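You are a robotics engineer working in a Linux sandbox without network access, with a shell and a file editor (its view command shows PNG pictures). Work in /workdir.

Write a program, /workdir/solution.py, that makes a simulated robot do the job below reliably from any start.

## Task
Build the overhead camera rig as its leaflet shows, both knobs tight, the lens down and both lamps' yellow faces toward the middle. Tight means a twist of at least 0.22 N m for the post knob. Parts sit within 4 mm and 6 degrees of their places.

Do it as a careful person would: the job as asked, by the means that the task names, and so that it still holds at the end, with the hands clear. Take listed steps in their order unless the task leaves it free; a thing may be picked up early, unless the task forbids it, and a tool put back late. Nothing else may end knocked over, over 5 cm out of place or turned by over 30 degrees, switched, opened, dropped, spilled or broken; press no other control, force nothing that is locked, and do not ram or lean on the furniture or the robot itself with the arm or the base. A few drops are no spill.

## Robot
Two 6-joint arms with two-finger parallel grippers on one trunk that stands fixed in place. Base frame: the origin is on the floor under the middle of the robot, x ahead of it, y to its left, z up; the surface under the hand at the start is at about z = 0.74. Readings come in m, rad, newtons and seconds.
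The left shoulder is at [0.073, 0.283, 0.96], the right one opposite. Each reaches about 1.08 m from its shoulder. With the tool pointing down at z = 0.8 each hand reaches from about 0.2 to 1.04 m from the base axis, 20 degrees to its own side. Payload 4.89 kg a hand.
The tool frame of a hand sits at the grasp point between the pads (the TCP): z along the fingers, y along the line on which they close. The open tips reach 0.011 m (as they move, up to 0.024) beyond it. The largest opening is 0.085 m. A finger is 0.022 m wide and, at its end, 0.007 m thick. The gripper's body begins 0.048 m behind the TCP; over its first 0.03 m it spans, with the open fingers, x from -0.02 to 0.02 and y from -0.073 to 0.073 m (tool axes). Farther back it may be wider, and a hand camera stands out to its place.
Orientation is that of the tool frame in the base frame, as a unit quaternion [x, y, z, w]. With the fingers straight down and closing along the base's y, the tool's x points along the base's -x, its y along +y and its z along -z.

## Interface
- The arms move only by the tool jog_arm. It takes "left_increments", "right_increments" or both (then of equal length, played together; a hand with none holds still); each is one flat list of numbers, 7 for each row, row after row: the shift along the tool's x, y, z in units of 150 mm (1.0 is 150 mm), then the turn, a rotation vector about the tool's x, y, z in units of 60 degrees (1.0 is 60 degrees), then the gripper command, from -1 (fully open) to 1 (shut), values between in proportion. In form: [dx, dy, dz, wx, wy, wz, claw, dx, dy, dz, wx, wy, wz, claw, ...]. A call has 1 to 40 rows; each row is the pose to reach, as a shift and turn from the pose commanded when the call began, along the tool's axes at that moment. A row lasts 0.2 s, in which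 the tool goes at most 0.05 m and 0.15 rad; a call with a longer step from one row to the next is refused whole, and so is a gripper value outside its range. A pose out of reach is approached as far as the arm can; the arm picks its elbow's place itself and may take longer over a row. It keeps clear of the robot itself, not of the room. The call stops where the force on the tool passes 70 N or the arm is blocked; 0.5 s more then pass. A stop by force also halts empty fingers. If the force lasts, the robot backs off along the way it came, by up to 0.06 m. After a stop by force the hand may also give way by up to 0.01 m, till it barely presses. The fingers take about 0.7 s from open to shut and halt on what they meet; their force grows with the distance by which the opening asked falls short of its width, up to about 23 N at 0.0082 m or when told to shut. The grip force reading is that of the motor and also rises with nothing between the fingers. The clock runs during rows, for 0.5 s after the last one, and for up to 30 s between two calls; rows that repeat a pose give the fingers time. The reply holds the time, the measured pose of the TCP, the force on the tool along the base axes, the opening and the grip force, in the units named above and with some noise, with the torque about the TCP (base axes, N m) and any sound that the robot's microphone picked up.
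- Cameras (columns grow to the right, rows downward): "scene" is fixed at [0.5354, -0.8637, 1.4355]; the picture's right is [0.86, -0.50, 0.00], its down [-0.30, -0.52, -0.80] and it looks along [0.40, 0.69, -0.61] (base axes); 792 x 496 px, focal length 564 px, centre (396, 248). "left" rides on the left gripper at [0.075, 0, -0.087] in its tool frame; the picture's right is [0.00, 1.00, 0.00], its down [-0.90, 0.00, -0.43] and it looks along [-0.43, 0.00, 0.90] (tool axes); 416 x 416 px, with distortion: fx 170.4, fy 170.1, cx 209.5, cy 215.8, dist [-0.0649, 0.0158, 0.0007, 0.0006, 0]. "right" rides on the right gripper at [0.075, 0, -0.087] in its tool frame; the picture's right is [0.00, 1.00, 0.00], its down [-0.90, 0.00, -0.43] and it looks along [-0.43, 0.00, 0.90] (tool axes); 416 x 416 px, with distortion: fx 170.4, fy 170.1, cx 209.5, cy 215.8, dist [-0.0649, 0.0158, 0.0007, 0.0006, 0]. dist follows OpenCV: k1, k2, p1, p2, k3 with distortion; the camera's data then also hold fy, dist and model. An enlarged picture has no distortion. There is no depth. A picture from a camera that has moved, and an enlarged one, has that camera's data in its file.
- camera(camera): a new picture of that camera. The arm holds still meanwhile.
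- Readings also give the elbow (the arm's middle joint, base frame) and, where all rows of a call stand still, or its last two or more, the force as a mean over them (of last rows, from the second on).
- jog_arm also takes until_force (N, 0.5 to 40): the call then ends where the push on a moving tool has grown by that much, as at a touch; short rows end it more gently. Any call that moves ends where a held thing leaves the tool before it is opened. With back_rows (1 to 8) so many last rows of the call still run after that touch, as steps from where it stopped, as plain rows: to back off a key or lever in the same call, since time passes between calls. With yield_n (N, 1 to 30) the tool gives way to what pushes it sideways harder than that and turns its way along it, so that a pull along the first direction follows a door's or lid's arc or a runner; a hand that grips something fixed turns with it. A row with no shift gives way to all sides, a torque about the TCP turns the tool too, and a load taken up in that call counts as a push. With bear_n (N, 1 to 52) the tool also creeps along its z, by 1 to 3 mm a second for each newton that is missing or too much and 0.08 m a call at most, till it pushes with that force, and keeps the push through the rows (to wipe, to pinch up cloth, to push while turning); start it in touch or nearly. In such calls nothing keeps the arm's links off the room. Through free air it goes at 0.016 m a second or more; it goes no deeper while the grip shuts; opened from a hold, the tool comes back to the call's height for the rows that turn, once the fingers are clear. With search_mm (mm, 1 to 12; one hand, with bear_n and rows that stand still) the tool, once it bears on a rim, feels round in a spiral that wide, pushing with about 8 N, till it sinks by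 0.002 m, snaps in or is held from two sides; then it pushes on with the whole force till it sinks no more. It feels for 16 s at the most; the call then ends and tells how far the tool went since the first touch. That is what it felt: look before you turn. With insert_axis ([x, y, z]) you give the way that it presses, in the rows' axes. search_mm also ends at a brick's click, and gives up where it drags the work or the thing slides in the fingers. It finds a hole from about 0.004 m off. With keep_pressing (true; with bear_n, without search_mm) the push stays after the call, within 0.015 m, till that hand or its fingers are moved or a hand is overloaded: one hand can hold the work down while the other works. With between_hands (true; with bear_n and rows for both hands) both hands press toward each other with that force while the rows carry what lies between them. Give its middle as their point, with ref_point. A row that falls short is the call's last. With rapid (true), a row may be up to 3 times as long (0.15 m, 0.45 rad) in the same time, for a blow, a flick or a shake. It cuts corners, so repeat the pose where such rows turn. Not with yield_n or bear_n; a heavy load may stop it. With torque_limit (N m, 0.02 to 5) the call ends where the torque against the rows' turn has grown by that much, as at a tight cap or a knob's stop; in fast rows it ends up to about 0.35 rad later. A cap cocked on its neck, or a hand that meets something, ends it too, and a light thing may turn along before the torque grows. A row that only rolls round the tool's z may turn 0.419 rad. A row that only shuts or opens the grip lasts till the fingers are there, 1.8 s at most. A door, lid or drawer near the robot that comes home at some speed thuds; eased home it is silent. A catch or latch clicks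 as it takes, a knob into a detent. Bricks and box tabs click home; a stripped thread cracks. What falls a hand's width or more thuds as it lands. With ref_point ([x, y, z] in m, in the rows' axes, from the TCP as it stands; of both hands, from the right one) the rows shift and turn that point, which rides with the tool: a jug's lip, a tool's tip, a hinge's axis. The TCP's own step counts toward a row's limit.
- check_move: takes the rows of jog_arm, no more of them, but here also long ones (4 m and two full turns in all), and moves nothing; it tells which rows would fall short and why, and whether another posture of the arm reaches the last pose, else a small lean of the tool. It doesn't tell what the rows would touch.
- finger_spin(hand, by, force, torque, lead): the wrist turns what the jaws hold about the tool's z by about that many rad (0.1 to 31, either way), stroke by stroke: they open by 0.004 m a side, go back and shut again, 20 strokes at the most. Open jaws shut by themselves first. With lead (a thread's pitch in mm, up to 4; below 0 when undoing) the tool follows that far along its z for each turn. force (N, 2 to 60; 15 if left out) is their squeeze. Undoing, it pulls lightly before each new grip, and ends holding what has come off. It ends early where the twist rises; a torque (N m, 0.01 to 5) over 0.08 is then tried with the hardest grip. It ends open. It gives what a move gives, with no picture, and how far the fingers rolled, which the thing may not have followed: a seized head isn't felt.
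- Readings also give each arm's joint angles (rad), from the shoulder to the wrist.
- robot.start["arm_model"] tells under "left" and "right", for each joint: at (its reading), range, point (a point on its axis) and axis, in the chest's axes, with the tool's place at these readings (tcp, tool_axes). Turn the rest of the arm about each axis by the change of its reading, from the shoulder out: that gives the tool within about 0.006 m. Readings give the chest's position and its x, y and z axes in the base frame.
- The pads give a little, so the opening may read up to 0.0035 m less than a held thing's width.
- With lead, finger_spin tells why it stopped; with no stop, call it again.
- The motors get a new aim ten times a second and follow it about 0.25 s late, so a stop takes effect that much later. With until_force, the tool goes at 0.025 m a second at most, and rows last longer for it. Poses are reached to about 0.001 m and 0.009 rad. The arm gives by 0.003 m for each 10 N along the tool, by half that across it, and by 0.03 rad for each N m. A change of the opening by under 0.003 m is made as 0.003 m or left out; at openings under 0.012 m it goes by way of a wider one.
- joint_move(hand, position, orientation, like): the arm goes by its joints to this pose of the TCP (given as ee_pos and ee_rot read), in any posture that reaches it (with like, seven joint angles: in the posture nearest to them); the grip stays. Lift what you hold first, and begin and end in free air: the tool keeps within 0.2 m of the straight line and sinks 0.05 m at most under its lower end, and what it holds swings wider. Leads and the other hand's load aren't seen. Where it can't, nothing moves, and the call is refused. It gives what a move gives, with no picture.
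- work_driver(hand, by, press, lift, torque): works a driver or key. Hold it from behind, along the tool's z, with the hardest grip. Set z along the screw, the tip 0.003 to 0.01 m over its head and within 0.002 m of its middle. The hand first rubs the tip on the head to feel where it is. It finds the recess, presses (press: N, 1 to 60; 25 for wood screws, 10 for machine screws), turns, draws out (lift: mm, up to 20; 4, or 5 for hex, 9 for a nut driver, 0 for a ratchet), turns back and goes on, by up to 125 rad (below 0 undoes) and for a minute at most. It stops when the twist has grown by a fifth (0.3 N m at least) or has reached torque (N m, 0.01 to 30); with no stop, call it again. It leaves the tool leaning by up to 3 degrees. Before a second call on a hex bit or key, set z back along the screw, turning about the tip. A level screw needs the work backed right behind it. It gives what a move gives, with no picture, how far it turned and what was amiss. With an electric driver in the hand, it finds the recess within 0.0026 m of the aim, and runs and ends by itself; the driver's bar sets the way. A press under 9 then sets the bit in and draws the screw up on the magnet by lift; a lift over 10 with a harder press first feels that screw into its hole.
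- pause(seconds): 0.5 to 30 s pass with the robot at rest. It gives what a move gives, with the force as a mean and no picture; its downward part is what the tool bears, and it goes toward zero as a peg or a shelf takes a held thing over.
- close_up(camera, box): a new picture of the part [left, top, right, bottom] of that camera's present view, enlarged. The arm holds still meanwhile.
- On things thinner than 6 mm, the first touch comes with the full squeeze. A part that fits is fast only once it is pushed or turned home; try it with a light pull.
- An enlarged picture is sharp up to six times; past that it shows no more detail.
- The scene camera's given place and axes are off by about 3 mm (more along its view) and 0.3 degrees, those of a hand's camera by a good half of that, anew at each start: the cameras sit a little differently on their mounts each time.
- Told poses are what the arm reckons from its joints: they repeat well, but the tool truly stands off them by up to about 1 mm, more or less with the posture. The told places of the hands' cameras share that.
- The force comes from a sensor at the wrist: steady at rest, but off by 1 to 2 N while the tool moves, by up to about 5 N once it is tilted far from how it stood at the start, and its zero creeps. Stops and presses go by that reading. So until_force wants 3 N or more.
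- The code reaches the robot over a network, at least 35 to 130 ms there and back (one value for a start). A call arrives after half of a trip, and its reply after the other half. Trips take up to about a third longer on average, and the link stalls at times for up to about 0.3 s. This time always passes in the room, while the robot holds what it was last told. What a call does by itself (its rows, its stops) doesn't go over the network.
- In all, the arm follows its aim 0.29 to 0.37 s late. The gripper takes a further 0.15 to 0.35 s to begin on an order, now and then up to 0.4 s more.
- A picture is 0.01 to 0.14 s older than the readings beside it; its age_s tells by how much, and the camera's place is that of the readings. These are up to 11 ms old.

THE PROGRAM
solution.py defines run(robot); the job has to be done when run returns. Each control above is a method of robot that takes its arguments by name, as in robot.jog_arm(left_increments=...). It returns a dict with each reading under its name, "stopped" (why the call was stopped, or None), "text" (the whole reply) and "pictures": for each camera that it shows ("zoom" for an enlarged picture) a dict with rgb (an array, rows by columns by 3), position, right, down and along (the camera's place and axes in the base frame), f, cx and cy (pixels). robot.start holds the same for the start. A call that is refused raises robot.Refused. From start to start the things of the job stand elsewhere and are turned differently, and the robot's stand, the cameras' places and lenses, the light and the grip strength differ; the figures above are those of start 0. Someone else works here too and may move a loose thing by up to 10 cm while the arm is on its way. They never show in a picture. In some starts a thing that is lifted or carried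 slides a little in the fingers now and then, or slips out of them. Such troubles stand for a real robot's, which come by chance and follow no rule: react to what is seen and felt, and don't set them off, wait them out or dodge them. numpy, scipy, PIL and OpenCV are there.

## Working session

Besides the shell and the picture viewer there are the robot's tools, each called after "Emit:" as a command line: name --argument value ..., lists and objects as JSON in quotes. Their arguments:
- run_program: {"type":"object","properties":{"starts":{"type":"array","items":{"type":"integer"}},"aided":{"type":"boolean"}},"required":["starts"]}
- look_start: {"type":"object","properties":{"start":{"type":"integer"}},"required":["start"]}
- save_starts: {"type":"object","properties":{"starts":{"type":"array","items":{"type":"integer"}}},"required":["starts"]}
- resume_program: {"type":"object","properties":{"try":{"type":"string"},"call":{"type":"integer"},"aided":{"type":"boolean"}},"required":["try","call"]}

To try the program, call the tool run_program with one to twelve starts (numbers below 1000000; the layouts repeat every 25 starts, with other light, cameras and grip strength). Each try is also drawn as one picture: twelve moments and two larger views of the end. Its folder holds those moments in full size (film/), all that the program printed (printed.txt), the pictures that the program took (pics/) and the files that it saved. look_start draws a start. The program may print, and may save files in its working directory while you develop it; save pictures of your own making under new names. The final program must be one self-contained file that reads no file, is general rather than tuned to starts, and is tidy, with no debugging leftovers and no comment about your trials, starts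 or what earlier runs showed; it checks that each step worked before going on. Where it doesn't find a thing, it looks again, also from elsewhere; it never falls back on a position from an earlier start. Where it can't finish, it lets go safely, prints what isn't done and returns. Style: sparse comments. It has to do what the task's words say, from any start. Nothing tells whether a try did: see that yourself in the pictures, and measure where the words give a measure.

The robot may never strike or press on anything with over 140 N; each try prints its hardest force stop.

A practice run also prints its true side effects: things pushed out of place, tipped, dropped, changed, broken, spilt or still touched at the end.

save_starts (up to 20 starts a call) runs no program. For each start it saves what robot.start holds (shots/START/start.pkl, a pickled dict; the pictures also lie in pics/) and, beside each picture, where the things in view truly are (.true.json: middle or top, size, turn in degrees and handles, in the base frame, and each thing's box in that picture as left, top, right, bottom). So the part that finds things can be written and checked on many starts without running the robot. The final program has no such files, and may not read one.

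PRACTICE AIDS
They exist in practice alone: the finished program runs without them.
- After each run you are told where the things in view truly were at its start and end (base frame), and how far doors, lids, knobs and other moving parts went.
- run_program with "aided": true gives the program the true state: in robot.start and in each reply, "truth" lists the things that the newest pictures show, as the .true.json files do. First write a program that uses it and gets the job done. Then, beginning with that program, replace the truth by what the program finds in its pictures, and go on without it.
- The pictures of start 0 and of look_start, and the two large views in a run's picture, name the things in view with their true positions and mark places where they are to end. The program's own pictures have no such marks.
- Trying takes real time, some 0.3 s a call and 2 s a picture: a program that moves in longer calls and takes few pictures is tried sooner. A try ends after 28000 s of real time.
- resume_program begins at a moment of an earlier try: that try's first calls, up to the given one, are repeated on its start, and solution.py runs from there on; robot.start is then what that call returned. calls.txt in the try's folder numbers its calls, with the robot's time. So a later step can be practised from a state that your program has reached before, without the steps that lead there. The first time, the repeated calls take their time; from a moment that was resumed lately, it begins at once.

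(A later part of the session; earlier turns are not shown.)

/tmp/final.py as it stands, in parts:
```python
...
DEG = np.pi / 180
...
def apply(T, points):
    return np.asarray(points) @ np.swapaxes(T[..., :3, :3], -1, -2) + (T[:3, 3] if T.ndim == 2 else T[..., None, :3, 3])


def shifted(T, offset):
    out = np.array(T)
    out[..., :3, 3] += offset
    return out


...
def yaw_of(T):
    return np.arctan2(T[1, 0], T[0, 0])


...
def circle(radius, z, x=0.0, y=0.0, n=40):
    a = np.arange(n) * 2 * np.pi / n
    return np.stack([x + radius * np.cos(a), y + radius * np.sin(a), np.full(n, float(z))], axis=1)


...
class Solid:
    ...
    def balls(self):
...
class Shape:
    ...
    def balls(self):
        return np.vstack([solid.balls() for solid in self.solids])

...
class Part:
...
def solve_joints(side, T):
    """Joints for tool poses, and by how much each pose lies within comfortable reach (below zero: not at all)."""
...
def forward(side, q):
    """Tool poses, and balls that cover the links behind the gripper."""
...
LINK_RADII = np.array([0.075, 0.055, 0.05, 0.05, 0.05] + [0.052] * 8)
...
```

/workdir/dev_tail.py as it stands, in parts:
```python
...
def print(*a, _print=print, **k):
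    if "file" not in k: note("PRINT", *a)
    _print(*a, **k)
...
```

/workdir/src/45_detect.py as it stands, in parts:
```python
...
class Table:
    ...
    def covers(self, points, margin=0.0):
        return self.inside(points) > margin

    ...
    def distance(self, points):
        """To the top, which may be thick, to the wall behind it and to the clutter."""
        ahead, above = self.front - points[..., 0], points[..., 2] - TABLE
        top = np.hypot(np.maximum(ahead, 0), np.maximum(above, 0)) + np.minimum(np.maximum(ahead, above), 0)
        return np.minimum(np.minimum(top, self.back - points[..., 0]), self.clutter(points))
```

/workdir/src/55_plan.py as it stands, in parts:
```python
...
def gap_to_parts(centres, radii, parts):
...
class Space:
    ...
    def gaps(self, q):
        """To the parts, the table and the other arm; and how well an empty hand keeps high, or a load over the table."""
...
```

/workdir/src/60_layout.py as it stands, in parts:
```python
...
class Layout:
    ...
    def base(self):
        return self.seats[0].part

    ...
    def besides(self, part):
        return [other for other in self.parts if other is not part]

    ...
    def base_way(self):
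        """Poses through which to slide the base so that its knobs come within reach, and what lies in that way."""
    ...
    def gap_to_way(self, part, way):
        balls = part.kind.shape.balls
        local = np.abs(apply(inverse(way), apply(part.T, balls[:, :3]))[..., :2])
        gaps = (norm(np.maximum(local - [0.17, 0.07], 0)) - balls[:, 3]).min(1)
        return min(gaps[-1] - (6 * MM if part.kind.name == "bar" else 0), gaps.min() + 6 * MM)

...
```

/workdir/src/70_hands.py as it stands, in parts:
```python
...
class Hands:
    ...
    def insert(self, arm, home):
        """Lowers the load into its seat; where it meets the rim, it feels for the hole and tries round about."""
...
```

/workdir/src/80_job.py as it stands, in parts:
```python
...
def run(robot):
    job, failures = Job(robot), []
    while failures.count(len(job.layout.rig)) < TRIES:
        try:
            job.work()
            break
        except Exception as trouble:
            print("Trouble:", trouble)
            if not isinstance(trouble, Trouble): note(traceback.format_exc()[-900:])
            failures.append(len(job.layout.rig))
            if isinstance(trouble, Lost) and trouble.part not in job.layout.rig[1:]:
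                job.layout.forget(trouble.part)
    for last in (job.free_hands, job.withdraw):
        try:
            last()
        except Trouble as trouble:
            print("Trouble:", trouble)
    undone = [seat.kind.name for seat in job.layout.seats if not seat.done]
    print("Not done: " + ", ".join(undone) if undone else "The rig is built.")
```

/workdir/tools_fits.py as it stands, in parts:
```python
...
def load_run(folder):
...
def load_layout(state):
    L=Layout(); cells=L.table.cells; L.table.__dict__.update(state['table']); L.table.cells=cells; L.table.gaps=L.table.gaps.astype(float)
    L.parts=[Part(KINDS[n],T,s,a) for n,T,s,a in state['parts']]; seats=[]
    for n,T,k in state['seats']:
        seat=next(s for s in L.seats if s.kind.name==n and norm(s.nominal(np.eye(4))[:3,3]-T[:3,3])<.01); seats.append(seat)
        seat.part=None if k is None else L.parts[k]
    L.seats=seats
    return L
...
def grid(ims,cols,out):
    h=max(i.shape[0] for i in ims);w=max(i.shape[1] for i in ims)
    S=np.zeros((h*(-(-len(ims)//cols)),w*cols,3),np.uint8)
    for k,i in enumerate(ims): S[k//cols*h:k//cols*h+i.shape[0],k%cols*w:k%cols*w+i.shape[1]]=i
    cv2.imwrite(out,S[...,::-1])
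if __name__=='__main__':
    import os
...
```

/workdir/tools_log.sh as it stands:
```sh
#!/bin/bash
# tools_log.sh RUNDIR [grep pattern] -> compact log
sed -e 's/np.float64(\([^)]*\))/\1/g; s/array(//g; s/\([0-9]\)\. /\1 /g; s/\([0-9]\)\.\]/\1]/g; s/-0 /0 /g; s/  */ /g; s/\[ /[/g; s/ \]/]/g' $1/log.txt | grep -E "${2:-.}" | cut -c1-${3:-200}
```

View /workdir/runs/030_start54/film.png

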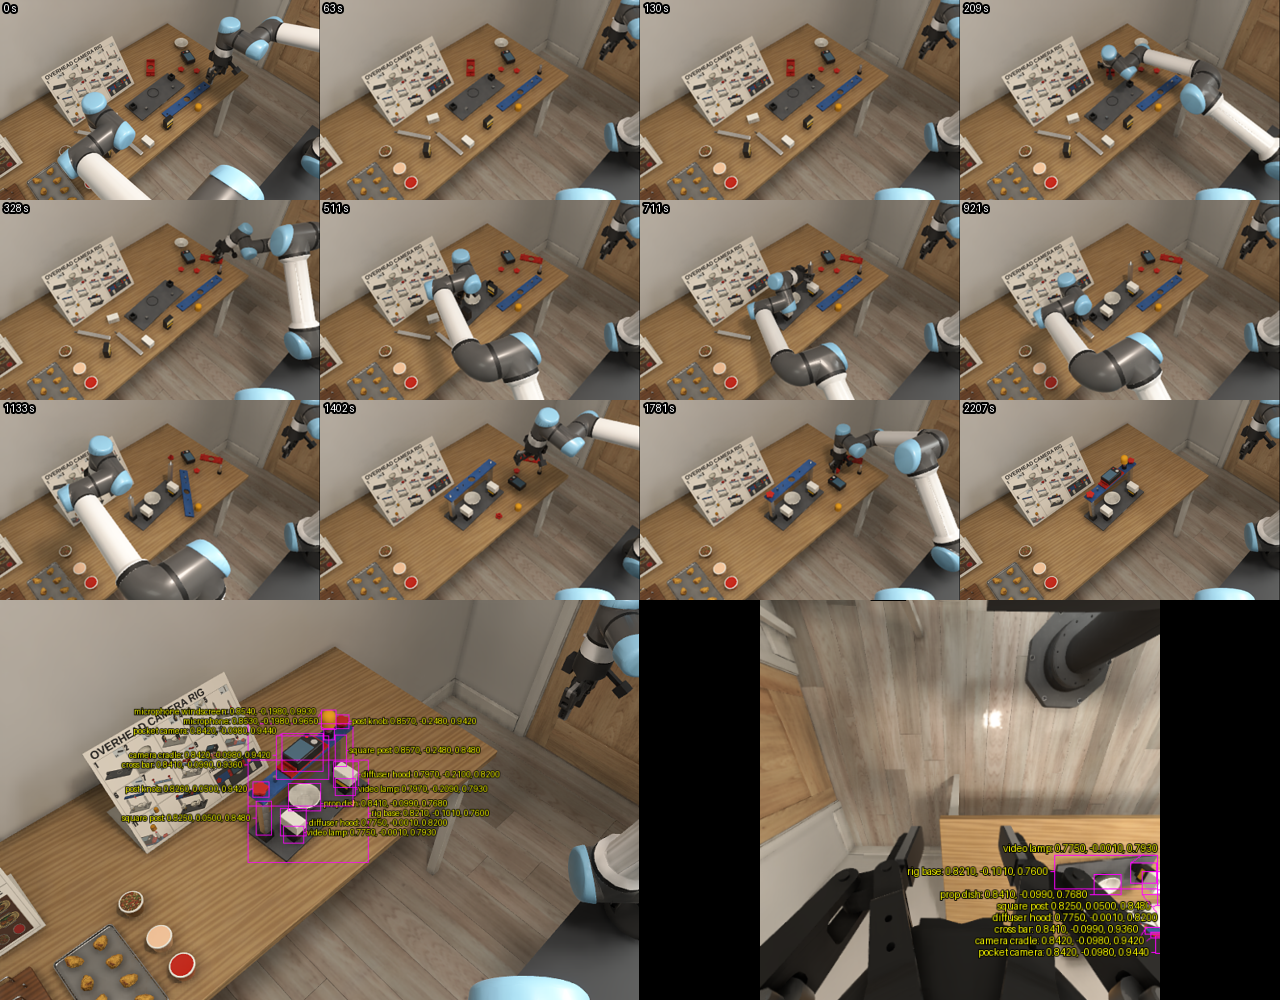

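```bash
cd /workdir && cat > /tmp/a1.py <<'E'
from tools_fits import *
np.set_printoptions(precision=3,suppress=True,linewidth=200)
D=load_run('runs/030_start54')
L=load_layout(D['states'][457])
print(L.table.front)
for n in (479,483,489,503,662):
    T=D['views'][n]['tool']
    if n==662: T=shifted(T,-Z*0.033)
    q,sp=solve_joints(1,T)
    _,links=forward(1,q)
    print(n,T[:3,3],T[:3,2],T[:3,0],q,sp)
    print(np.c_[links,LINK_RADII,L.table.distance(links)-LINK_RADII])
E
PYTHONPATH=. python3 /tmp/a1.py; grep -h -o "hardest press[^']*" runs/030_start*/log.txt runs/02[67]_start*/log.txt | sort | uniq -c; grep -l "blocked" runs/*/log.txt; python3 - <<'E'
import pickle
s=pickle.load(open('/workdir/shots/0/start.pkl','rb'))
import pprint; pprint.pprint(s['arm_model']['left'],width=200)
E
```

```text
      1 hardest press of base, trunk or arm so far: 126 N
runs/030_start54/log.txt
{'at': [-0.09338, 0.16895, 0.0, 1.56032, 1.7291, 1.57045, -0.09093],
 'axis': [[0.0, 0.0, -1.0], [-0.0933, 0.9956, 0.0], [0.0, 0.0, 0.0], [-0.0933, 0.9956, 0.0], [0.0933, -0.9956, 0.0], [0.9956, 0.0933, -0.0003], [0.0003, 0.0005, 1.0]],
 'point': [[0.06, 0.42, 0.0], [0.0729, 0.2826, 0.0], [0.0729, 0.2826, 0.0], [0.1318, 0.4197, 0.4189], [0.5172, 0.4558, 0.357], [0.5291, 0.3294, 0.357], [0.6286, 0.3387, 0.257]],
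 'range': [[-2.96706, 2.96706], [-1.65806, 1.95477], [0.0, 0.0], [0.03491, 2.86234], [-1.15192, 4.76475], [-2.96706, 2.96706], [-3.05433, 3.05433]],
 'slides': [False, False, False, False, False, False, False],
 'tcp': [0.6286, 0.3386, 0.115],
 'tool_axes': [[-1.0, -0.0026, 0.0003], [-0.0026, 1.0, -0.0005], [-0.0003, -0.0005, -1.0]]}Traceback (most recent call last):
  File "/tmp/a1.py", line 1, in <module>
    from tools_fits import *
  File "/workdir/tools_fits.py", line 3, in <module>
    from dev_common import *
  File "/workdir/dev_common.py", line 5, in <module>
    for _f in sorted(glob.glob('/workdir/src/*.py')): exec(compile(open(_f).read(),_f,'exec'))
                                                      ~~~~^^^^^^^^^^^^^^^^^^^^^^^^^^^^^^^^^^^^
  File "/workdir/src/10_geometry.py", line 7, in <module>
    import cv2
ModuleNotFoundError: No module named 'cv2'
```

```bash
cd /workdir && python3 /tmp/a1.py
```

```text
0.5900000000000001
479 [0.807 0.047 0.894] [ 0.979  0.103 -0.177] [-0.176 -0.019 -0.984] [-0.454  1.098  1.403  1.362  0.549 -0.111] 0.07659009316664803
[[0.4   0.254 1.154 0.075 0.271]
 [0.463 0.223 1.059 0.055 0.255]
 [0.505 0.203 0.996 0.05  0.22 ]
 [0.547 0.182 0.933 0.05  0.148]
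 [0.579 0.167 0.886 0.05  0.097]
 [0.621 0.174 0.839 0.052 0.047]
 [0.6   0.129 0.839 0.052 0.047]
 [0.575 0.08  0.839 0.052 0.048]
 [0.547 0.033 0.815 0.052 0.034]
 [0.557 0.028 0.869 0.052 0.081]
 [0.546 0.019 0.941 0.052 0.154]
 [0.59  0.024 0.933 0.052 0.141]
 [0.629 0.028 0.926 0.052 0.134]]
483 [0.807 0.047 0.864] [ 0.98   0.104 -0.171] [-0.17  -0.019 -0.985] [-0.454  1.161  1.377  1.369  0.55  -0.107] 0.07524459244738071
[[0.41  0.249 1.129 0.075 0.261]
 [0.47  0.22  1.033 0.055 0.238]
 [0.51  0.2   0.968 0.05  0.192]
 [0.55  0.181 0.904 0.05  0.118]
 [0.58  0.166 0.855 0.05  0.066]
 [0.621 0.174 0.807 0.052 0.015]
 [0.599 0.129 0.807 0.052 0.015]
 [0.575 0.079 0.807 0.052 0.017]
 [0.547 0.033 0.782 0.052 0.008]
 [0.557 0.028 0.836 0.052 0.05 ]
 [0.545 0.019 0.909 0.052 0.123]
 [0.589 0.024 0.901 0.052 0.109]
 [0.628 0.028 0.895 0.052 0.103]]
489 [0.808 0.047 0.863] [ 0.979  0.105 -0.173] [-0.173 -0.017 -0.985] [-0.454  1.162  1.371  1.366  0.551 -0.107] 0.07588394113261897
[[0.411 0.249 1.129 0.075 0.261]
 [0.471 0.22  1.032 0.055 0.238]
 [0.511 0.2   0.968 0.05  0.191]
 [0.552 0.18  0.904 0.05  0.118]
 [0.582 0.166 0.856 0.05  0.066]
 [0.623 0.173 0.807 0.052 0.015]
 [0.601 0.128 0.807 0.052 0.015]
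 [0.577 0.079 0.807 0.052 0.017]
 [0.549 0.033 0.783 0.052 0.008]
 [0.559 0.028 0.837 0.052 0.05 ]
 [0.547 0.019 0.91  0.052 0.123]
 [0.591 0.024 0.902 0.052 0.11 ]
 [0.63  0.028 0.895 0.052 0.103]]
503 [0.808 0.048 0.866] [ 0.981  0.105 -0.163] [-0.161 -0.027 -0.987] [-0.452  1.162  1.372  1.378  0.55  -0.111] 0.07339853083423704
[[0.411 0.25  1.129 0.075 0.261]
 [0.471 0.22  1.032 0.055 0.237]
 [0.511 0.201 0.968 0.05  0.191]
 [0.552 0.181 0.904 0.05  0.118]
 [0.582 0.167 0.855 0.05  0.066]
 [0.623 0.174 0.807 0.052 0.015]
 [0.601 0.129 0.807 0.052 0.015]
 [0.577 0.08  0.807 0.052 0.016]
 [0.549 0.033 0.783 0.052 0.007]
 [0.559 0.029 0.837 0.052 0.049]
 [0.546 0.02  0.909 0.052 0.123]
 [0.59  0.025 0.902 0.052 0.11 ]
 [0.63  0.029 0.895 0.052 0.103]]
662 [0.807 0.048 0.881] [ 0.98   0.097 -0.172] [-0.171 -0.015 -0.985] [-0.451  1.125  1.397  1.369  0.541 -0.103] 0.07526585063296004
[[0.405 0.253 1.143 0.075 0.266]
 [0.467 0.223 1.048 0.055 0.247]
 [0.508 0.203 0.984 0.05  0.207]
 [0.549 0.183 0.92  0.05  0.135]
 [0.579 0.168 0.872 0.05  0.083]
 [0.621 0.176 0.824 0.052 0.032]
 [0.599 0.131 0.824 0.052 0.032]
 [0.575 0.082 0.824 0.052 0.034]
 [0.547 0.035 0.8   0.052 0.022]
 [0.557 0.03  0.854 0.052 0.066]
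 [0.545 0.022 0.927 0.052 0.14 ]
 [0.589 0.026 0.919 0.052 0.127]
 [0.628 0.03  0.912 0.052 0.12 ]]
```

```bash
cd /workdir && for d in runs/02[0-467]_start* runs/029_start* runs/030_start*; do [ -f $d/printed.txt ] && echo "$(basename $d): $(sed 's/Trouble: //; s/the //g' $d/printed.txt | uniq -c | sed 's/^ *1 //; s/^ *//' | tr '\n' ';' | cut -c1-230)"; done
```

```text
020_start2: 
021_start0: 
021_start1: 
021_start10: hood does not go into its seat;6 cradle cannot be taken as it lies;Not done: cradle, camera, microphone, windscreen;
021_start11: post is not where it was;
021_start3: post has left fingers;cradle does not show in fingers;
021_start5: 3 hood does not go into its seat;
021_start6: dish is not where it was;post cannot be put as it is held;4 post cannot be taken as it lies;there is no free way;Not done: post, post, bar, knob, knob, cradle, camera, microphone, windscreen;
021_start7: 
021_start8: 
021_start9: post has left fingers;
022_start5: CRASH;
022_start7: CRASH;
023_start5: CRASH;
023_start7: CRASH;
024_start3: base is not where it was;CRASH;
024_start5: CRASH;
024_start7: CRASH;
026_start25: The rig is built.;
026_start26: The rig is built.;
026_start27: fingers did not get cradle;The rig is built.;
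026_start28: knob is not where it was;post has left fingers;bar has left fingers;The rig is built.;
026_start29: The rig is built.;
026_start30: The rig is built.;
026_start31: The rig is built.;
026_start32: not found: lamp;The rig is built.;
026_start33: The rig is built.;
026_start34: The rig is built.;
027_start22: The rig is built.;
027_start23: The rig is built.;
027_start24: knob is not where it was;The rig is built.;
027_start35: The rig is built.;
027_start36: base does not come to its place;The rig is built.;
030_start48: cradle does not show in fingers;The rig is built.;
030_start49: post has left fingers;The rig is built.;
030_start52: The rig is built.;
030_start54: bar is not where it was;cradle has left fingers;post does not go into its seat;bar does not show in fingers;2 knob is not upright yet;The rig is built.;
030_start57: dish is not where it was;The rig is built.;
030_start59: The rig is built.;
030_start61: bar does not show in fingers;6 not found: knob;Not done: base, dish, lamp, lamp, hood, hood, post, post, bar, knob, knob, cradle, camera, microphone, windscreen;
030_start72: The rig is built.;
030_start75: 6 bar cannot be taken as it lies;Not done: dish, lamp, lamp, hood, hood, post, post, bar, knob, knob, cradle, camera, microphone, windscreen;
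030_start76: base is not where it was;knob has left fingers;2 knob is not upright yet;6 not found: knob;Not done: base, dish, lamp, lamp, hood, hood, post, post, bar, knob, knob, cradle, camera, microphone, windscreen;
```

```bash
cd /workdir && grep -H "left the tool" runs/01[0-9]_start*/log.txt runs/02[0-467]_start*/log.txt runs/029*/log.txt runs/030_start*/log.txt | grep STOP | sed 's/runs.//; s/.log.txt//; s/STOP jog_arm stopped//; s/: the held.*//' ; ./tools_log.sh runs/030_start75 "" 150 | grep -v -E "load|last|grip" | head -60
```

```text
015_start4:[1263]  in row 1 (right hand)
021_start1:[658]  in row 1 (right hand)
021_start3:[343]  in row 4 (left hand)
021_start3:[614]  in row 6 (right hand)
021_start9:[354]  in row 5 (left hand)
026_start28:[431]  in row 6 (left hand)
026_start28:[546]  in row 6 (right hand)
030_start48:[551]  in row 5 (right hand)
030_start49:[370]  in row 6 (left hand)
030_start54:[164]  in row 7 (right hand)
030_start54:[715]  in row 11 (right hand)
030_start61:[63]  in row 12 (right hand)
030_start76:[163]  in row 16 (right hand)
[48] found 15
[48] BLOCKER bar
[54] loose bar [0.67, 0.59] [1.1 2.4 -0.4 0 0 0.9]
[67] set down -0.0007 [-0.4 0.1 -0.6]
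[74] loose bar [0.83, 0.52] [-1.5 -0.1 -0.7 0 0 -4.7]
[74] BLOCKER bar
[80] loose bar [0.81, 0.52] [0 0 0.2 0 0 0.2]
[93] set down 0.0001 [-0.2 0.3 -1.3]
[100] loose bar [0.85, 0.52] [-0.2 -0.1 -0.6 0 0 -5]
[100] BLOCKER bar
[106] loose bar [0.81, 0.52] [0 -0.1 0 0 0 0.4]
[124] set down -0.0003 [-0.1 -0.4 -1.8]
[131] loose bar [0.84, 0.51] [0 0 -0.8 0 0 2.6]
[131] BLOCKER bar
[131] CLEAR cradle
[137] loose cradle [0.57] [1.6 0.4 0.1 0 0 0.5]
[150] set down -0.0004 [0 0 0.7]
[157] loose cradle [0.57] [0.1 0.2 -0.5 0 0 -2.5]
[157] BLOCKER bar
[157] CLEAR dish
[163] loose dish [0.72] [1.2 1.8 -0.6 0 0 0]
[176] set down 0.0008 [0.1 0.6 1.5]
[183] loose dish [0.71] [0.2 0.1 0.6 0 0 0]
[183] BLOCKER bar
[183] PRINT Trouble: the bar cannot be taken as it lies
[229] BLOCKER bar
[229] PRINT Trouble: the bar cannot be taken as it lies
[275] BLOCKER bar
[275] PRINT Trouble: the bar cannot be taken as it lies
[321] BLOCKER bar
[321] PRINT Trouble: the bar cannot be taken as it lies
[367] BLOCKER bar
[367] PRINT Trouble: the bar cannot be taken as it lies
[413] BLOCKER bar
[413] PRINT Trouble: the bar cannot be taken as it lies
[414] PRINT Not done: dish, lamp, lamp, hood, hood, post, post, bar, knob, knob, cradle, camera, microphone, windscreen
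[414] cpu 90.5629 rss 325grep: runs/029*/log.txt: No such file or directory
```

```bash
cd /workdir && cat > /tmp/a2.py <<'E'
from tools_fits import *
import time
def draw(L,extra=(),scale=600,label=''):
    im=np.full((int(0.8*scale),int(1.3*scale),3),255,np.uint8)
    def px(P): return np.stack([(0.6-P[...,1])*scale,(1.35-P[...,0])*scale],-1).astype(np.int32)
    cells=L.table.cells[:,:,0]
    for p in px(cells[L.table.covers(cells)]): cv2.circle(im,tuple(map(int,p)),4,(235,220,190),-1)
    for p in px(cells[L.table.gaps[:,:,0]<0]): cv2.circle(im,tuple(map(int,p)),4,(120,120,120),-1)
    for part,col in [(p,(0,0,0)) for p in L.parts]+list(extra):
        P=px(apply(part.T,part.kind.shape.corners)); cv2.polylines(im,[cv2.convexHull(P)],True,col,1)
        if col==(0,0,0): cv2.putText(im,part.kind.name[:3],tuple(map(int,px(part.middle))),0,.35,(0,0,200),1)
    cv2.putText(im,label,(4,16),0,.5,(0,0,0),1)
    return im
if __name__=='__main__':
    D=load_run('runs/030_start75')
    ims=[]
    for c in (48,74,100,131):
        L=load_layout(D['states'][c]); 
        pulled,goal,way,bl=L.base_way()
        print(c,goal[:2,3]*1000,yaw_of(goal)/DEG,[b.kind.name for b in bl],[round(L.gap_to_way(b,way)*1000,1) for b in bl])
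        ims.append(draw(L,[(Part(L.base.kind,T),(255,0,0)) for T in way[::4]],label=str(c),scale=500))
    grid(ims,2,'/tmp/o.png')
E
python3 /tmp/a2.py
```

```text
48 [830. -70.] -84.0 ['bar'] [np.float64(-11.0)]
74 [830. -70.] -84.0 ['bar'] [np.float64(2.2)]
100 [830. -70.] -84.0 ['bar'] [np.float64(2.3)]
131 [830. -70.] -84.0 ['bar'] [np.float64(3.3)]
```

View /tmp/o.png

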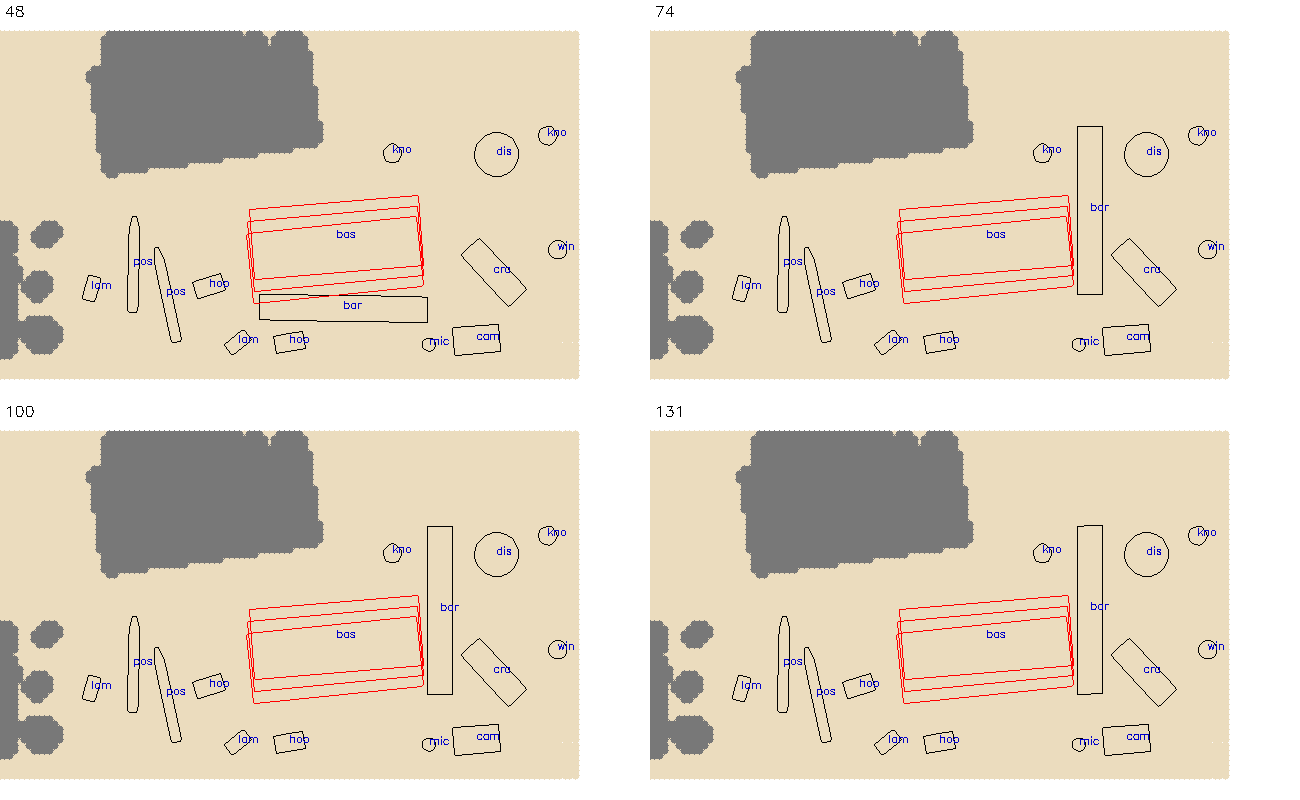

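```bash
cd /workdir && cat dev_common.py exp/topple.py exp/drop.py; wc -l dev_plan.py; cat src/10_geometry.py; ls shots
```

```text
import pickle, numpy as np, glob, sys
np.set_printoptions(precision=2,suppress=True,linewidth=200)
from tools_sheet import sheet
from tools_truth import truth
for _f in sorted(glob.glob('/workdir/src/*.py')): exec(compile(open(_f).read(),_f,'exec'))
NAMES={'rig base':'base','cross bar':'bar','video lamp':'lamp','diffuser hood':'hood','square post':'post','camera cradle':'cradle','pocket camera':'camera','microphone':'microphone','microphone windscreen':'windscreen','prop dish':'dish','post knob':'knob'}
def draw(view,bodies,scale=2,im=None):
    if im is None: im=cv2.resize((255*(view.rgb/255.)**0.7).astype(np.uint8),None,fx=scale,fy=scale,interpolation=cv2.INTER_CUBIC)
    for k,(shape,T) in enumerate(bodies):
        P,t=visible_edges(shape,T,view,bodies[:k]+bodies[k+1:])
        if len(P)==0: continue
        uv,n=project_edges(view,T,P,t);o,w=match_edges(view,uv,n,1.0)
        for (u,v),ww in zip((uv+.5)*scale-.5,w): cv2.circle(im,(int(round(u*8)),int(round(v*8))),6,(0,255,0) if ww>.4 else (255,0,255),-1,cv2.LINE_AA,3)
    return im
def load_survey(s,folder=None):
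    L=pickle.load(open(folder or f'/workdir/runs/006_start{s}/log.pkl','rb'))
    V=[]
    for h in HANDS:
        p=[p for p in L if p['tag']=='fingers' and p['cam']==h][0];v=View(p,h);T=p['T'][h]
        f=fit_edges(pad_edges(85.3),T,[v],T,[.006]*3+[0]*3,[.004]*3+[.001]*3)
        mount=inverse(f.T)@v.told
        W=[View(p,h,p['T'][h]@mount,[(hand_shape(85),p['T'][h])]) for p in L if p['tag']=='survey' and p['cam']==h]
        w=wood_tone(W)
        for v in W: v.wood=w
        V+=W
    return V
def load_scene(s):
    parts,td=pickle.load(open(f'/workdir/scenes/scene{s}.pkl','rb'));table=Table();table.__dict__.update(td)
    return table,[Part(KINDS[n],T) for n,T in parts]
def note(*a): print(*a)
def step(frame, A, B): return untwist(inverse(frame) @ A @ inverse(B) @ frame) * 1000
"""offline: can the planner get a part from each rest to its seat?  usage: topple.py kind[,kind] [n]"""
import sys,time; sys.path.insert(0,'/workdir')
from tools_fits import *
np.set_printoptions(precision=2,suppress=True,linewidth=200)
rng=np.random.default_rng(int(sys.argv[3]) if len(sys.argv)>3 else 0)
for name in sys.argv[1].split(','):
    kind=KINDS[name]
    for r,rest in enumerate(kind.rests):
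        if r==0 and name!='post': continue
        outs=[]
        for trial in range(int(sys.argv[2])):
            s=25+rng.integers(10); D=pickle.load(open(f'runs/026_start{s}/fits.pkl','rb'))
            order=list(KINDS)
            S=next(S for c,S in sorted(D['states'].items()) if S['parts'] and all(k is not None for n,T,k in S['seats'] if order.index(n)<order.index(name)) and (name!='dish' or True))
            L=load_layout(S)
            for seat in L.seats: seat.tight=True
            part=[p for p in L.loose if p.kind is kind][0]; m=part.middle; balls=kind.shape.balls
            for _ in range(200):
                T=flat(*(m[:2]+rng.normal(0,.04,2)),TABLE,rng.uniform(0,7))@kind.resting(rest)
                if gap_to_parts(apply(T,balls[:,:3]),balls[:,3],L.besides(part))>0.002 and L.table.covers(apply(T,balls[:,:3])).all(): break
            part.T=T; t=time.time(); trail=''; mine=part
            for step in range(6):
                pair=[p for p in L.pairing(kind) if p[1] is mine][0]; seat,part,carry=pair
                cost,first,place=L.staging(part,seat,L.base.T) if carry.cost>2 else (np.inf,None,None)
                if np.isfinite(carry.cost) and carry.cost<cost+1: trail+='M'; break
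                if first is None:
                    try: part,first,place=L.clearing(part); trail+='c'
                    except Trouble as e: trail+='X'+str(mine.middle[:2]); break
                k=part.kind.rest_of(place); trail+=str(k)
                if part.kind.name=='knob' and k==2: place=flat(*apply(place,kind.middle)[:2],TABLE,yaw_of(place))@kind.resting(kind.rests[1])
                part.T=place
            outs.append(f'{trail}({time.time()-t:.0f}s)')
        print(name,r,rest/DEG,*outs,flush=True)

# dev: lets go of each part once, early in its carry
DROPPED = set()
_bring = Job.bring
_chance = np.random.default_rng(int(time.time()) % 100000)
def _br(self, arm, T, height, support=None):
    part = arm.load
    if support is not None and part.kind.name not in DROPPED and part.kind.name in DROP_KINDS:
        DROPPED.add(part.kind.name)
        cost, U, opening = self.way_to_put(arm, T, height, support)
        rows = Router(self.space(arm), arm.T, shifted(U, Z * (height + 0.02)) @ inverse(arm.held)).rows()
        n = int(_chance.integers(2, 5))
        arm.play(rows[:n])
        U = arm.T @ arm.held
        note("DROP", part.kind.name, n, "low", round((outline_of(Part(part.kind, U))[:, 2].min() - TABLE) * 1000), U[:3, 3] * 1000)
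        arm.claw = float(np.clip(1 - 2 * (arm.width + 0.012) / OPEN, -1, 1))
        arm.play([arm.T] * 3 + [shifted(arm.T, Z * 0.01)] + [shifted(arm.T, Z * 0.03)] * 3)
        arm.grip()
        self.check_load(arm)
    return _bring(self, arm, T, height, support)
Job.bring = _br
DROP_KINDS = set(KINDS)
27 dev_plan.py
"""Builds the overhead camera rig in the order of its leaflet."""
import itertools
from copy import copy
from dataclasses import dataclass, field
from functools import cached_property, lru_cache

import cv2
import numpy as np
from scipy import ndimage
from scipy.sparse.csgraph import dijkstra
from scipy.spatial import ConvexHull
from scipy.spatial.transform import Rotation

MM = 0.001
DEG = np.pi / 180
TABLE = 0.74
HANDS = ("left", "right")
X, Y, Z = np.eye(3)


# ---------------------------------------------------------------- geometry

def rot(vector):
    return Rotation.from_rotvec(vector).as_matrix()


def rotvec(matrix):
    return Rotation.from_matrix(matrix).as_rotvec()


def pose(R=None, p=(0, 0, 0)):
    T = np.eye(4)
    if R is not None:
        T[:3, :3] = R
    T[:3, 3] = p
    return T


def flat(x, y, z=0.0, yaw=0.0):
    return pose(rot(Z * yaw), (x, y, z))


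def inverse(T):
    out = np.zeros_like(T)
    out[..., :3, :3] = np.swapaxes(T[..., :3, :3], -1, -2)
    out[..., :3, 3] = -np.einsum("...ij,...j->...i", out[..., :3, :3], T[..., :3, 3])
    out[..., 3, 3] = 1
    return out


def trued(T):
    return pose(Rotation.from_matrix(T[:3, :3]).as_matrix(), T[:3, 3])


def apply(T, points):
    return np.asarray(points) @ np.swapaxes(T[..., :3, :3], -1, -2) + (T[:3, 3] if T.ndim == 2 else T[..., None, :3, 3])


def shifted(T, offset):
    out = np.array(T)
    out[..., :3, 3] += offset
    return out


def twist(six):
    six = np.asarray(six, float)
    out = np.broadcast_to(np.eye(4), six.shape[:-1] + (4, 4)).copy()
    out[..., :3, :3] = rot(six[..., 3:])
    out[..., :3, 3] = six[..., :3]
    return out


def untwist(T):
    return np.concatenate([T[..., :3, 3], rotvec(T[..., :3, :3])], axis=-1)


def yaw_of(T):
    return np.arctan2(T[1, 0], T[0, 0])


def wrap(angle):
    return (angle + np.pi) % (2 * np.pi) - np.pi


def norm(v):
    return np.linalg.norm(v, axis=-1)


def unit(v):
    return v / np.maximum(norm(v), 1e-12)[..., None]


def angle_between(a, b):
    return np.arccos(np.clip(np.sum(unit(a) * unit(b), axis=-1), -1, 1))
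0
1
10
11
2
3
4
5
6
7
8
9
```

```bash
cd /workdir && cat src/20_shape.py src/40_fit.py
```

```text
# ---------------------------------------------------------------- shapes (made in mm, kept in m)

def circle(radius, z, x=0.0, y=0.0, n=40):
    a = np.arange(n) * 2 * np.pi / n
    return np.stack([x + radius * np.cos(a), y + radius * np.sin(a), np.full(n, float(z))], axis=1)


def rectangle(hx, hy, z, x=0.0, y=0.0):
    return np.array([[x + i * hx, y + j * hy, z] for i, j in ((1, 1), (-1, 1), (-1, -1), (1, -1))], float)


class Solid:
    def __init__(self, corners, rounded=False, turned=False):
        self.corners = np.asarray(corners, float) * MM
        self.rounded = rounded
        planes = ConvexHull(self.corners).equations
        self.planes = planes[np.unique(planes.round(5), axis=0, return_index=True)[1]]
        self.middle = (self.corners.min(0) + self.corners.max(0)) / 2
        self.half = self.corners.max(0) - self.middle
        self.fillet = self.half[0] if turned else 0.0
        self.radius = norm(self.corners - self.middle).max()

    def distance(self, points):
        """Signed distance to the upright box or cylinder round the solid."""
        q = np.abs(points - self.middle) - self.half
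        x, y, z = q[..., 0] + self.fillet, q[..., 1] + self.fillet, q[..., 2]
        side = np.hypot(np.maximum(x, 0), np.maximum(y, 0)) + np.minimum(np.maximum(x, y), 0) - self.fillet
        return np.hypot(np.maximum(side, 0), np.maximum(z, 0)) + np.minimum(np.maximum(side, z), 0)

    def balls(self):
        radius = min(self.half.min(), 8 * MM)
        axes = [np.linspace(-h, h, int(np.ceil(2 * h / (15 * MM) - 0.05)) + 1) if h > MM else [0.0]
                for h in self.half - radius]
        grid = np.array(list(itertools.product(*axes)))
        if self.fillet > radius:
            grid[:, :2] *= np.minimum(1, (self.fillet - radius) / np.maximum(norm(grid[:, :2]), 1e-9))[:, None]
        return np.hstack([grid + self.middle, np.full((len(grid), 1), radius)])

    def hides(self, eye, points, skin):
        rays = points - eye
        along = np.clip(rays @ (self.middle - eye) / np.sum(rays * rays, axis=1), 0, 1)
        near = np.flatnonzero(norm(eye + along[:, None] * rays - self.middle) < self.radius + abs(skin))
        hidden = np.zeros(len(points), bool)
        if len(near):
            start = self.planes[:, :3] @ eye + self.planes[:, 3] + skin
            slope = rays[near] @ self.planes[:, :3].T
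            slope[np.abs(slope) < 1e-9] = 1e-9
            t = -start / slope
            hidden[near] = np.where(slope < 0, t, 0).max(1) < np.where(slope > 0, t, 1).min(1).clip(max=1)
        return hidden


class Shape:
    """Convex solids, which hide and collide, and the sharp or painted edges that pictures show."""

    def __init__(self):
        self.solids = []
        self.points = np.zeros((0, 3))
        self.tangents = np.zeros((0, 3))
        self.facings = np.zeros((0, 3))

    def line(self, corners, closed=True, step=1.2, facing=0):
        """Adds an edge; with facing it shows only from its right (1) or its left (-1)."""
        corners = np.asarray(corners, float)
        if closed:
            corners = np.vstack([corners, corners[:1]])
        run = np.concatenate([[0], np.cumsum(norm(np.diff(corners, axis=0)))])
        count = max(2, int(run[-1] / step))
        at = (np.arange(count) + 0.5) * run[-1] / count
        k = np.searchsorted(run, at) - 1
        tangents = unit(corners[k + 1] - corners[k])
        self.points = np.vstack([self.points, (corners[k] + tangents * (at - run[k])[:, None]) * MM])
        self.tangents = np.vstack([self.tangents, tangents])
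        self.facings = np.vstack([self.facings, facing * np.cross(tangents, Z)])
        return self

    def prism(self, *rings, edges=True):
        self.solids.append(Solid(np.vstack(rings)))
        if edges:
            for ring in rings:
                self.line(ring)
            for corners in zip(*rings):
                self.line(corners, closed=False)
        return self

    def box(self, hx, hy, z0, z1, x=0.0, y=0.0, edges=True):
        return self.prism(rectangle(hx, hy, z0, x, y), rectangle(hx, hy, z1, x, y), edges=edges)

    def soft_box(self, hx, hy, z0, z1, r):
        steps = np.linspace(0, np.pi / 2, 4)
        octant = np.unique(np.round([[np.cos(a) * np.cos(b), np.sin(a) * np.cos(b), np.sin(b)]
                                     for a in steps for b in steps], 6), axis=0)
        corner = octant * r + [hx - r, hy - r, (z1 - z0) / 2 - r]
        corners = np.vstack([corner * s for s in itertools.product((-1, 1), repeat=3)])
        self.solids.append(Solid(corners + [0, 0, (z0 + z1) / 2], rounded=True))
        return self

    def lathe(self, profile, x=0.0, y=0.0, n=40):
        self.solids.append(Solid(np.vstack([circle(r, z, x, y, n) for r, z in profile]), rounded=True, turned=True))
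        return self

    def edges(self, eye):
        """Edge points and their tangents for an eye in the shape's frame, outlines included."""
        shown = np.sum((eye - self.points) * self.facings, axis=1) >= 0
        points, tangents = [self.points[shown]], [self.tangents[shown]]
        for solid in self.solids:
            if not solid.rounded:
                continue
            ahead = unit(solid.middle - eye)
            across = unit(np.cross(ahead, X if abs(ahead[0]) < 0.8 else Y))
            rays = solid.corners - eye
            seen = rays @ np.stack([across, np.cross(ahead, across)], axis=1) / (rays @ ahead)[:, None]
            hull = solid.corners[cv2.convexHull((seen * 1000).astype(np.float32), returnPoints=False)[:, 0]]
            outline = Shape().line(hull / MM)
            points.append(outline.points)
            tangents.append(outline.tangents)
        return np.vstack(points), np.vstack(tangents)

    def hides(self, eye, points, skin=0.3 * MM):
        hidden = np.zeros(len(points), bool)
        for solid in self.solids:
            hidden |= solid.hides(eye, points, skin)
        return hidden

    def distance(self, points):
        return np.min([solid.distance(points) for solid in self.solids], axis=0)

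    @cached_property
    def balls(self):
        return np.vstack([solid.balls() for solid in self.solids])

    @cached_property
    def bounds(self):
        return np.array([self.corners.min(0), self.corners.max(0)])

    @cached_property
    def corners(self):
        return np.vstack([self.points[::20]] + [solid.corners for solid in self.solids])


# ---------------------------------------------------------------- pictures and edge fitting

class View:
    def __init__(self, picture, camera, T=None, blinds=()):
        self.camera = camera
        self.rgb = np.ascontiguousarray(picture["rgb"])
        axes = np.stack([picture["right"], picture["down"], picture["along"]], axis=1)
        self.told = trued(pose(axes, picture["position"]))
        self.T = self.told if T is None else T
        self.f = np.array([picture["f"], picture.get("fy") or picture["f"]])
        self.centre = np.array([picture["cx"], picture["cy"]]) - 0.5
        self.dist = picture.get("dist")
        self.size = np.array(self.rgb.shape[1::-1])
        self.blinds = list(blinds)
        self.tool = None
        self.wood = None
        self.labels = None
        self.floor = None

    @property
    def eye(self):
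        return self.T[:3, 3]

    def project(self, points):
        local = (points - self.eye) @ self.T[:3, :3]
        xy = np.clip(local[..., :2] / np.maximum(local[..., 2:], 1e-3), -2.5, 2.5)
        if self.dist is not None:
            k1, k2, p1, p2, k3 = self.dist
            x, y = xy[..., 0], xy[..., 1]
            r = x * x + y * y
            gain = 1 + r * (k1 + r * (k2 + r * k3))
            xy = np.stack([x * gain + 2 * p1 * x * y + p2 * (r + 2 * x * x),
                           y * gain + p1 * (r + 2 * y * y) + 2 * p2 * x * y], axis=-1)
        return xy * self.f + self.centre

    def inside(self, uv, margin=2):
        return np.all((uv >= margin) & (uv <= self.size - 1 - margin), axis=-1)

    def hidden(self, points, bodies=()):
        out = np.zeros(len(points), bool)
        for shape, T in [*self.blinds, *bodies]:
            back = inverse(T)
            out |= shape.hides(apply(back, self.eye), apply(back, points), skin=-0.5 * MM)
        return out

    def mask(self, bodies, grow=0):
        out = np.zeros(self.size[::-1], np.uint8)
        for shape, T in bodies:
            for solid in shape.solids:
                corners = apply(T, solid.corners)
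                if solid is not self.floor and ((corners - self.eye) @ self.T[:3, 2]).max() > 0:
                    cv2.fillConvexPoly(out, cv2.convexHull(np.round(self.project(corners)).astype(np.int32)), 1)
        return (cv2.dilate(out, np.ones((2 * grow + 1, 2 * grow + 1), np.uint8)) if grow else out) > 0

    def smooth(self, blur):
        return cv2.GaussianBlur(self.rgb.astype(np.float32), (0, 0), blur)


@lru_cache(8)
def denoised(view):
    return view.smooth(0.6)


@lru_cache(8)
def slopes(view, blur):
    """The colour gradient's tensor, scaled so that a clear edge gives about one."""
    image = np.log(view.smooth(blur) + 25)
    gx, gy = (cv2.Sobel(image, cv2.CV_32F, *d, scale=blur / 8 / 0.12) for d in ((1, 0), (0, 1)))
    xx, xy, yy = (cv2.transform(product, np.ones((1, 3))) for product in (gx * gx, gx * gy, gy * gy))
    return np.dstack([xx, xy, yy]) / (xx + yy + 1)[..., None]


def sample(image, uv):
    grid = np.asarray(uv, np.float32).reshape(-1, 2)
    padded = np.zeros((-(-len(grid) // 256) * 256, 2), np.float32)
    padded[:len(grid)] = grid
    out = cv2.remap(image, padded.reshape(-1, 256, 2), None, cv2.INTER_LINEAR, borderMode=cv2.BORDER_REPLICATE)
    return out.reshape(-1, *image.shape[2:])[:len(grid)].reshape(uv.shape[:-1] + image.shape[2:])


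def visible_edges(shape, T, view, others=(), most=500):
    eye = apply(inverse(T), view.eye)
    points, tangents = shape.edges(eye)
    keep = view.inside(view.project(apply(T, points)), 4) & (norm(np.cross(tangents, unit(points - eye))) > 0.3)
    points, tangents = points[keep], tangents[keep]
    stride = 1 + len(points) // (2 * most)
    points, tangents = points[::stride], tangents[::stride]
    keep = ~shape.hides(eye, points) & ~view.hidden(apply(T, points), others)
    return points[keep], tangents[keep]


def project_edges(view, T, points, tangents):
    uv = view.project(apply(T, points))
    run = unit(view.project(apply(T, points + tangents * 0.2 * MM)) - uv)
    return uv, np.stack([-run[..., 1], run[..., 0]], axis=-1)


def edge_peaks(view, uv, normals, reach):
    """Offsets along the normals at which the colour steps, and how clear each step is (0 to 1)."""
    offsets = np.arange(-reach - 2, reach + 3, dtype=float)
    lines = uv[:, None] + offsets[:, None] * normals[:, None]
    side = np.stack([normals[:, 1], -normals[:, 0]], axis=1)[:, None]
    profile = sum(sample(denoised(view), lines + side * s) for s in (-1.5, 0, 1.5)) / 3
    step = norm(profile[:, 2:] - profile[:, :-2])
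    before, here, after = step[:, :-2], step[:, 1:-1], step[:, 2:]
    peak = (here >= before) & (here > after) & view.inside(lines[:, 2:-2], 1)
    where = offsets[2:-2] + 0.5 * (before - after) / np.minimum(before - 2 * here + after, -1e-6)
    contrast = np.maximum(here - 4, 0) / (profile[:, 2:-2].mean(2) + 40)
    return np.where(peak, where, 0), peak * contrast ** 2 / (contrast ** 2 + 0.13 ** 2)


def match_edges(view, uv, normals, spread):
    where, clear = edge_peaks(view, uv, normals, int(2.5 * spread) + 1)
    weight = clear * np.exp(-0.5 * (where / spread) ** 2)
    best = weight.argmax(1)[:, None]
    return np.take_along_axis(where, best, 1)[:, 0], np.take_along_axis(weight, best, 1)[:, 0]


def edge_jacobian(view, points, normals, frame):
    """Pixels along the normals for each small twist of the points in the given frame."""
    uv = view.project(points)
    pull = np.stack([np.sum((view.project(points + d * 1e-5) - uv) * normals, axis=1) / 1e-5
                     for d in frame[:3, :3].T], axis=1)
    return np.hstack([pull, np.cross(apply(inverse(frame), points), pull)])


@dataclass
class Fit:
    T: np.ndarray
    score: float = 0.0
    count: int = 0
    sigma: np.ndarray = field(default_factory=lambda: np.ones(6))


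def edge_votes(view, poses, points, tangents, blur):
    """For each pose, how many of the edge points lie on a like edge in the blurred picture."""
    if len(points) < 8:
        return np.zeros(len(poses))
    if len(poses) > 300:
        return np.concatenate([edge_votes(view, half, points, tangents, blur) for half in np.array_split(poses, 2)])
    uv, n = project_edges(view, poses, points, tangents)
    t = sample(slopes(view, float(blur)), uv)
    lie = t[..., 0] * n[..., 0] ** 2 + 2 * t[..., 1] * n[..., 0] * n[..., 1] + t[..., 2] * n[..., 1] ** 2
    return np.sum(lie ** 2 / (t[..., 0] + t[..., 2] + 1e-6) * view.inside(uv), axis=1)


def scan_edges(shape, T, views, frame, spans, others=(), keep=3):
    """The poses on a grid of twists in the frame whose edges lie best on the pictures' edges."""
    size = norm(apply(inverse(frame) @ T, shape.corners)).max()
    travel = np.asarray(spans) * np.repeat([1, size / 1.5], 3)
    step = next(s for s in np.arange(1.2, 30, 0.2) * MM if np.prod(2 * np.ceil(travel / s) + 1) < 2500)
    axes = [np.linspace(-span, span, 2 * int(np.ceil(way / step)) + 1) for span, way in zip(spans, travel)]
    grid = np.stack(np.meshgrid(*axes, indexing="ij"), axis=-1)
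    poses = frame @ twist(grid.reshape(-1, 6)) @ inverse(frame) @ T
    total = np.zeros(len(poses))
    for view in views:
        points, tangents = visible_edges(shape, T, view, others, most=110)
        if len(points) >= 8:
            pixels = step * view.f[0] / norm(apply(T, points).mean(0) - view.eye)
            total += edge_votes(view, poses, points, tangents, np.clip(round(pixels * 0.6), 1, 6))
    cube = total.reshape(grid.shape[:-1])
    tops = np.flatnonzero(cube == ndimage.maximum_filter(cube, 3))
    tops = tops[np.argsort(-total[tops])[:keep]]
    return poses[tops[total[tops] >= 0.75 * total[tops[0]]]]


def refine_edges(shape, T, views, frame, sigmas, others=(), prior=None, spreads=(4, 3, 2, 1.5, 1.2, 1.0)):
    """Least squares on the edges; sigmas say how far each twist in the frame may stray from the prior pose."""
    prior = T if prior is None else prior
    stiff = 1 / np.asarray(sigmas, float) ** 2
    normal, score, count = np.diag(stiff), 0.0, 0
    for turn, spread in enumerate(spreads):
        if turn % 2 == 0:
            edges = [visible_edges(shape, T, view, others) for view in views]
        normal = np.diag(stiff)
        push = -stiff * untwist(inverse(frame) @ T @ inverse(prior) @ frame)
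        score, count = 0.0, 0
        for view, (points, tangents) in zip(views, edges):
            if len(points) < 4:
                continue
            uv, normals = project_edges(view, T, points, tangents)
            offset, weight = match_edges(view, uv, normals, spread)
            J = edge_jacobian(view, apply(T, points), normals, frame)
            normal += 0.25 * J.T @ (J * weight[:, None])
            push += 0.25 * J.T @ (offset * weight)
            score, count = score + weight.sum(), count + len(weight)
        T = trued(frame @ twist(np.linalg.solve(normal, push)) @ inverse(frame) @ T)
    return Fit(T, score / max(count, 1), count, np.sqrt(np.diag(np.linalg.inv(normal))))


def fit_edges(shape, T, views, frame, spans, sigmas, others=()):
    starts = [T, *scan_edges(shape, T, views, frame, spans, others)]
    return max((refine_edges(shape, start, views, frame, sigmas, others, T) for start in starts),
               key=lambda fit: fit.score)
```

```bash
cd /workdir && cat > /tmp/a3.py <<'E'
import sys; sys.path.insert(0,'/tmp')
from a2 import *
ims=[];out={}
for folder in [f'runs/026_start{s}' for s in range(25,35)]+[f'runs/027_start{s}' for s in (35,36,22,23,24)]:
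    D=pickle.load(open(folder+'/fits.pkl','rb'))
    s=int(folder.split('start')[1])%25
    sv=[v for v in D['surveys'][:2]]
    c=min(c for c,S in D['states'].items() if len(S['parts'])>=14)
    out[s]=(c,D['states'][c])
    L=load_layout(D['states'][c])
    gaps=sorted(round(float(gap_to_parts(apply(p.T,p.kind.shape.balls[:,:3]),p.kind.shape.balls[:,3],L.besides(p)))*1000) for p in L.parts)
    print(s,c,gaps, round(L.table.front,3), round(L.table.back,3))
    ims.append(draw(L,label=f'{s} @{c}',scale=310))
grid(ims,4,'/tmp/o.png')
E
python3 /tmp/a3.py; python3 -c "
import json;d=json.load(open('/workdir/shots/0/pics/000_scene.true.json'));print(json.dumps(d)[:700])"
```

```text
0 48 [23, 24, 31, 32, 32, 34, 37, 39, 45, 47, 47, 48, 57, 60, 60] 0.59 1.3
1 82 [30, 31, 32, 34, 34, 34, 40, 41, 42, 47, 47, 49, 57, 60, 60] 0.59 1.3
2 48 [21, 21, 24, 26, 26, 27, 28, 28, 32, 32, 32, 33, 39, 41, 56] 0.59 1.3
3 84 [20, 20, 31, 34, 44, 46, 46, 47, 50, 56, 60, 60, 60, 60, 60] 0.59 1.29
4 48 [26, 28, 29, 29, 32, 33, 40, 40, 41, 43, 44, 49, 58, 58, 60] 0.59 1.3
5 82 [22, 24, 28, 34, 34, 38, 39, 42, 47, 55, 57, 60, 60, 60, 60] 0.59 1.3
6 86 [20, 20, 21, 22, 23, 26, 28, 33, 42, 44, 46, 46, 60, 60, 60] 0.59 1.3
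7 48 [14, 14, 23, 24, 30, 31, 33, 36, 37, 37, 51, 51, 56, 60] 0.59 1.29
8 86 [19, 20, 20, 21, 26, 31, 32, 34, 38, 44, 45, 58, 60, 60, 60] 0.59 1.29
9 48 [17, 17, 22, 31, 31, 41, 41, 42, 48, 51, 52, 53, 53, 56, 60] 0.59 1.29
10 48 [21, 21, 29, 30, 32, 33, 36, 40, 41, 52, 58, 60, 60, 60, 60] 0.59 1.3
11 48 [21, 22, 27, 30, 36, 38, 40, 41, 41, 43, 43, 49, 60, 60, 60] 0.59 1.3
22 48 [29, 29, 30, 30, 30, 32, 34, 44, 54, 54, 55, 55, 60, 60, 60] 0.59 1.3
23 48 [23, 23, 23, 23, 34, 37, 39, 40, 41, 41, 44, 54, 54, 60, 60] 0.64 1.34
24 84 [19, 20, 31, 34, 34, 35, 42, 42, 44, 44, 45, 47, 59, 60, 60] 0.59 1.3
{"time_s": 0.0, "things": [{"name": "rig base", "centre": [0.876, -0.072, 0.76], "size": [0.34, 0.14, 0.04], "yaw": -85.0, "tilt": 0, "foot_top_z": [0.74, 0.78], "box": [270, 204, 422, 330]}, {"name": "prop dish", "centre": [1.042, -0.393, 0.756], "size": [0.088, 0.088, 0.031], "yaw": 117.0, "tilt": 0, "foot_top_z": [0.74, 0.771], "box": [489, 306, 544, 349]}, {"name": "cross bar", "centre": [0.734, -0.086, 0.754], "size": [0.336, 0.05, 0.028], "yaw": -91.0, "tilt": 0, "foot_top_z": [0.74, 0.768], "box": [233, 238, 324, 359]}, {"name": "square post", "centre": [0.822, 0.334, 0.75], "size": [0.02, 0.02, 0.192], "yaw": -91.0, "tilt": 90, "foot_top_z": [0.74, 0.76], "box": [229, 163, 285, 186]}
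```

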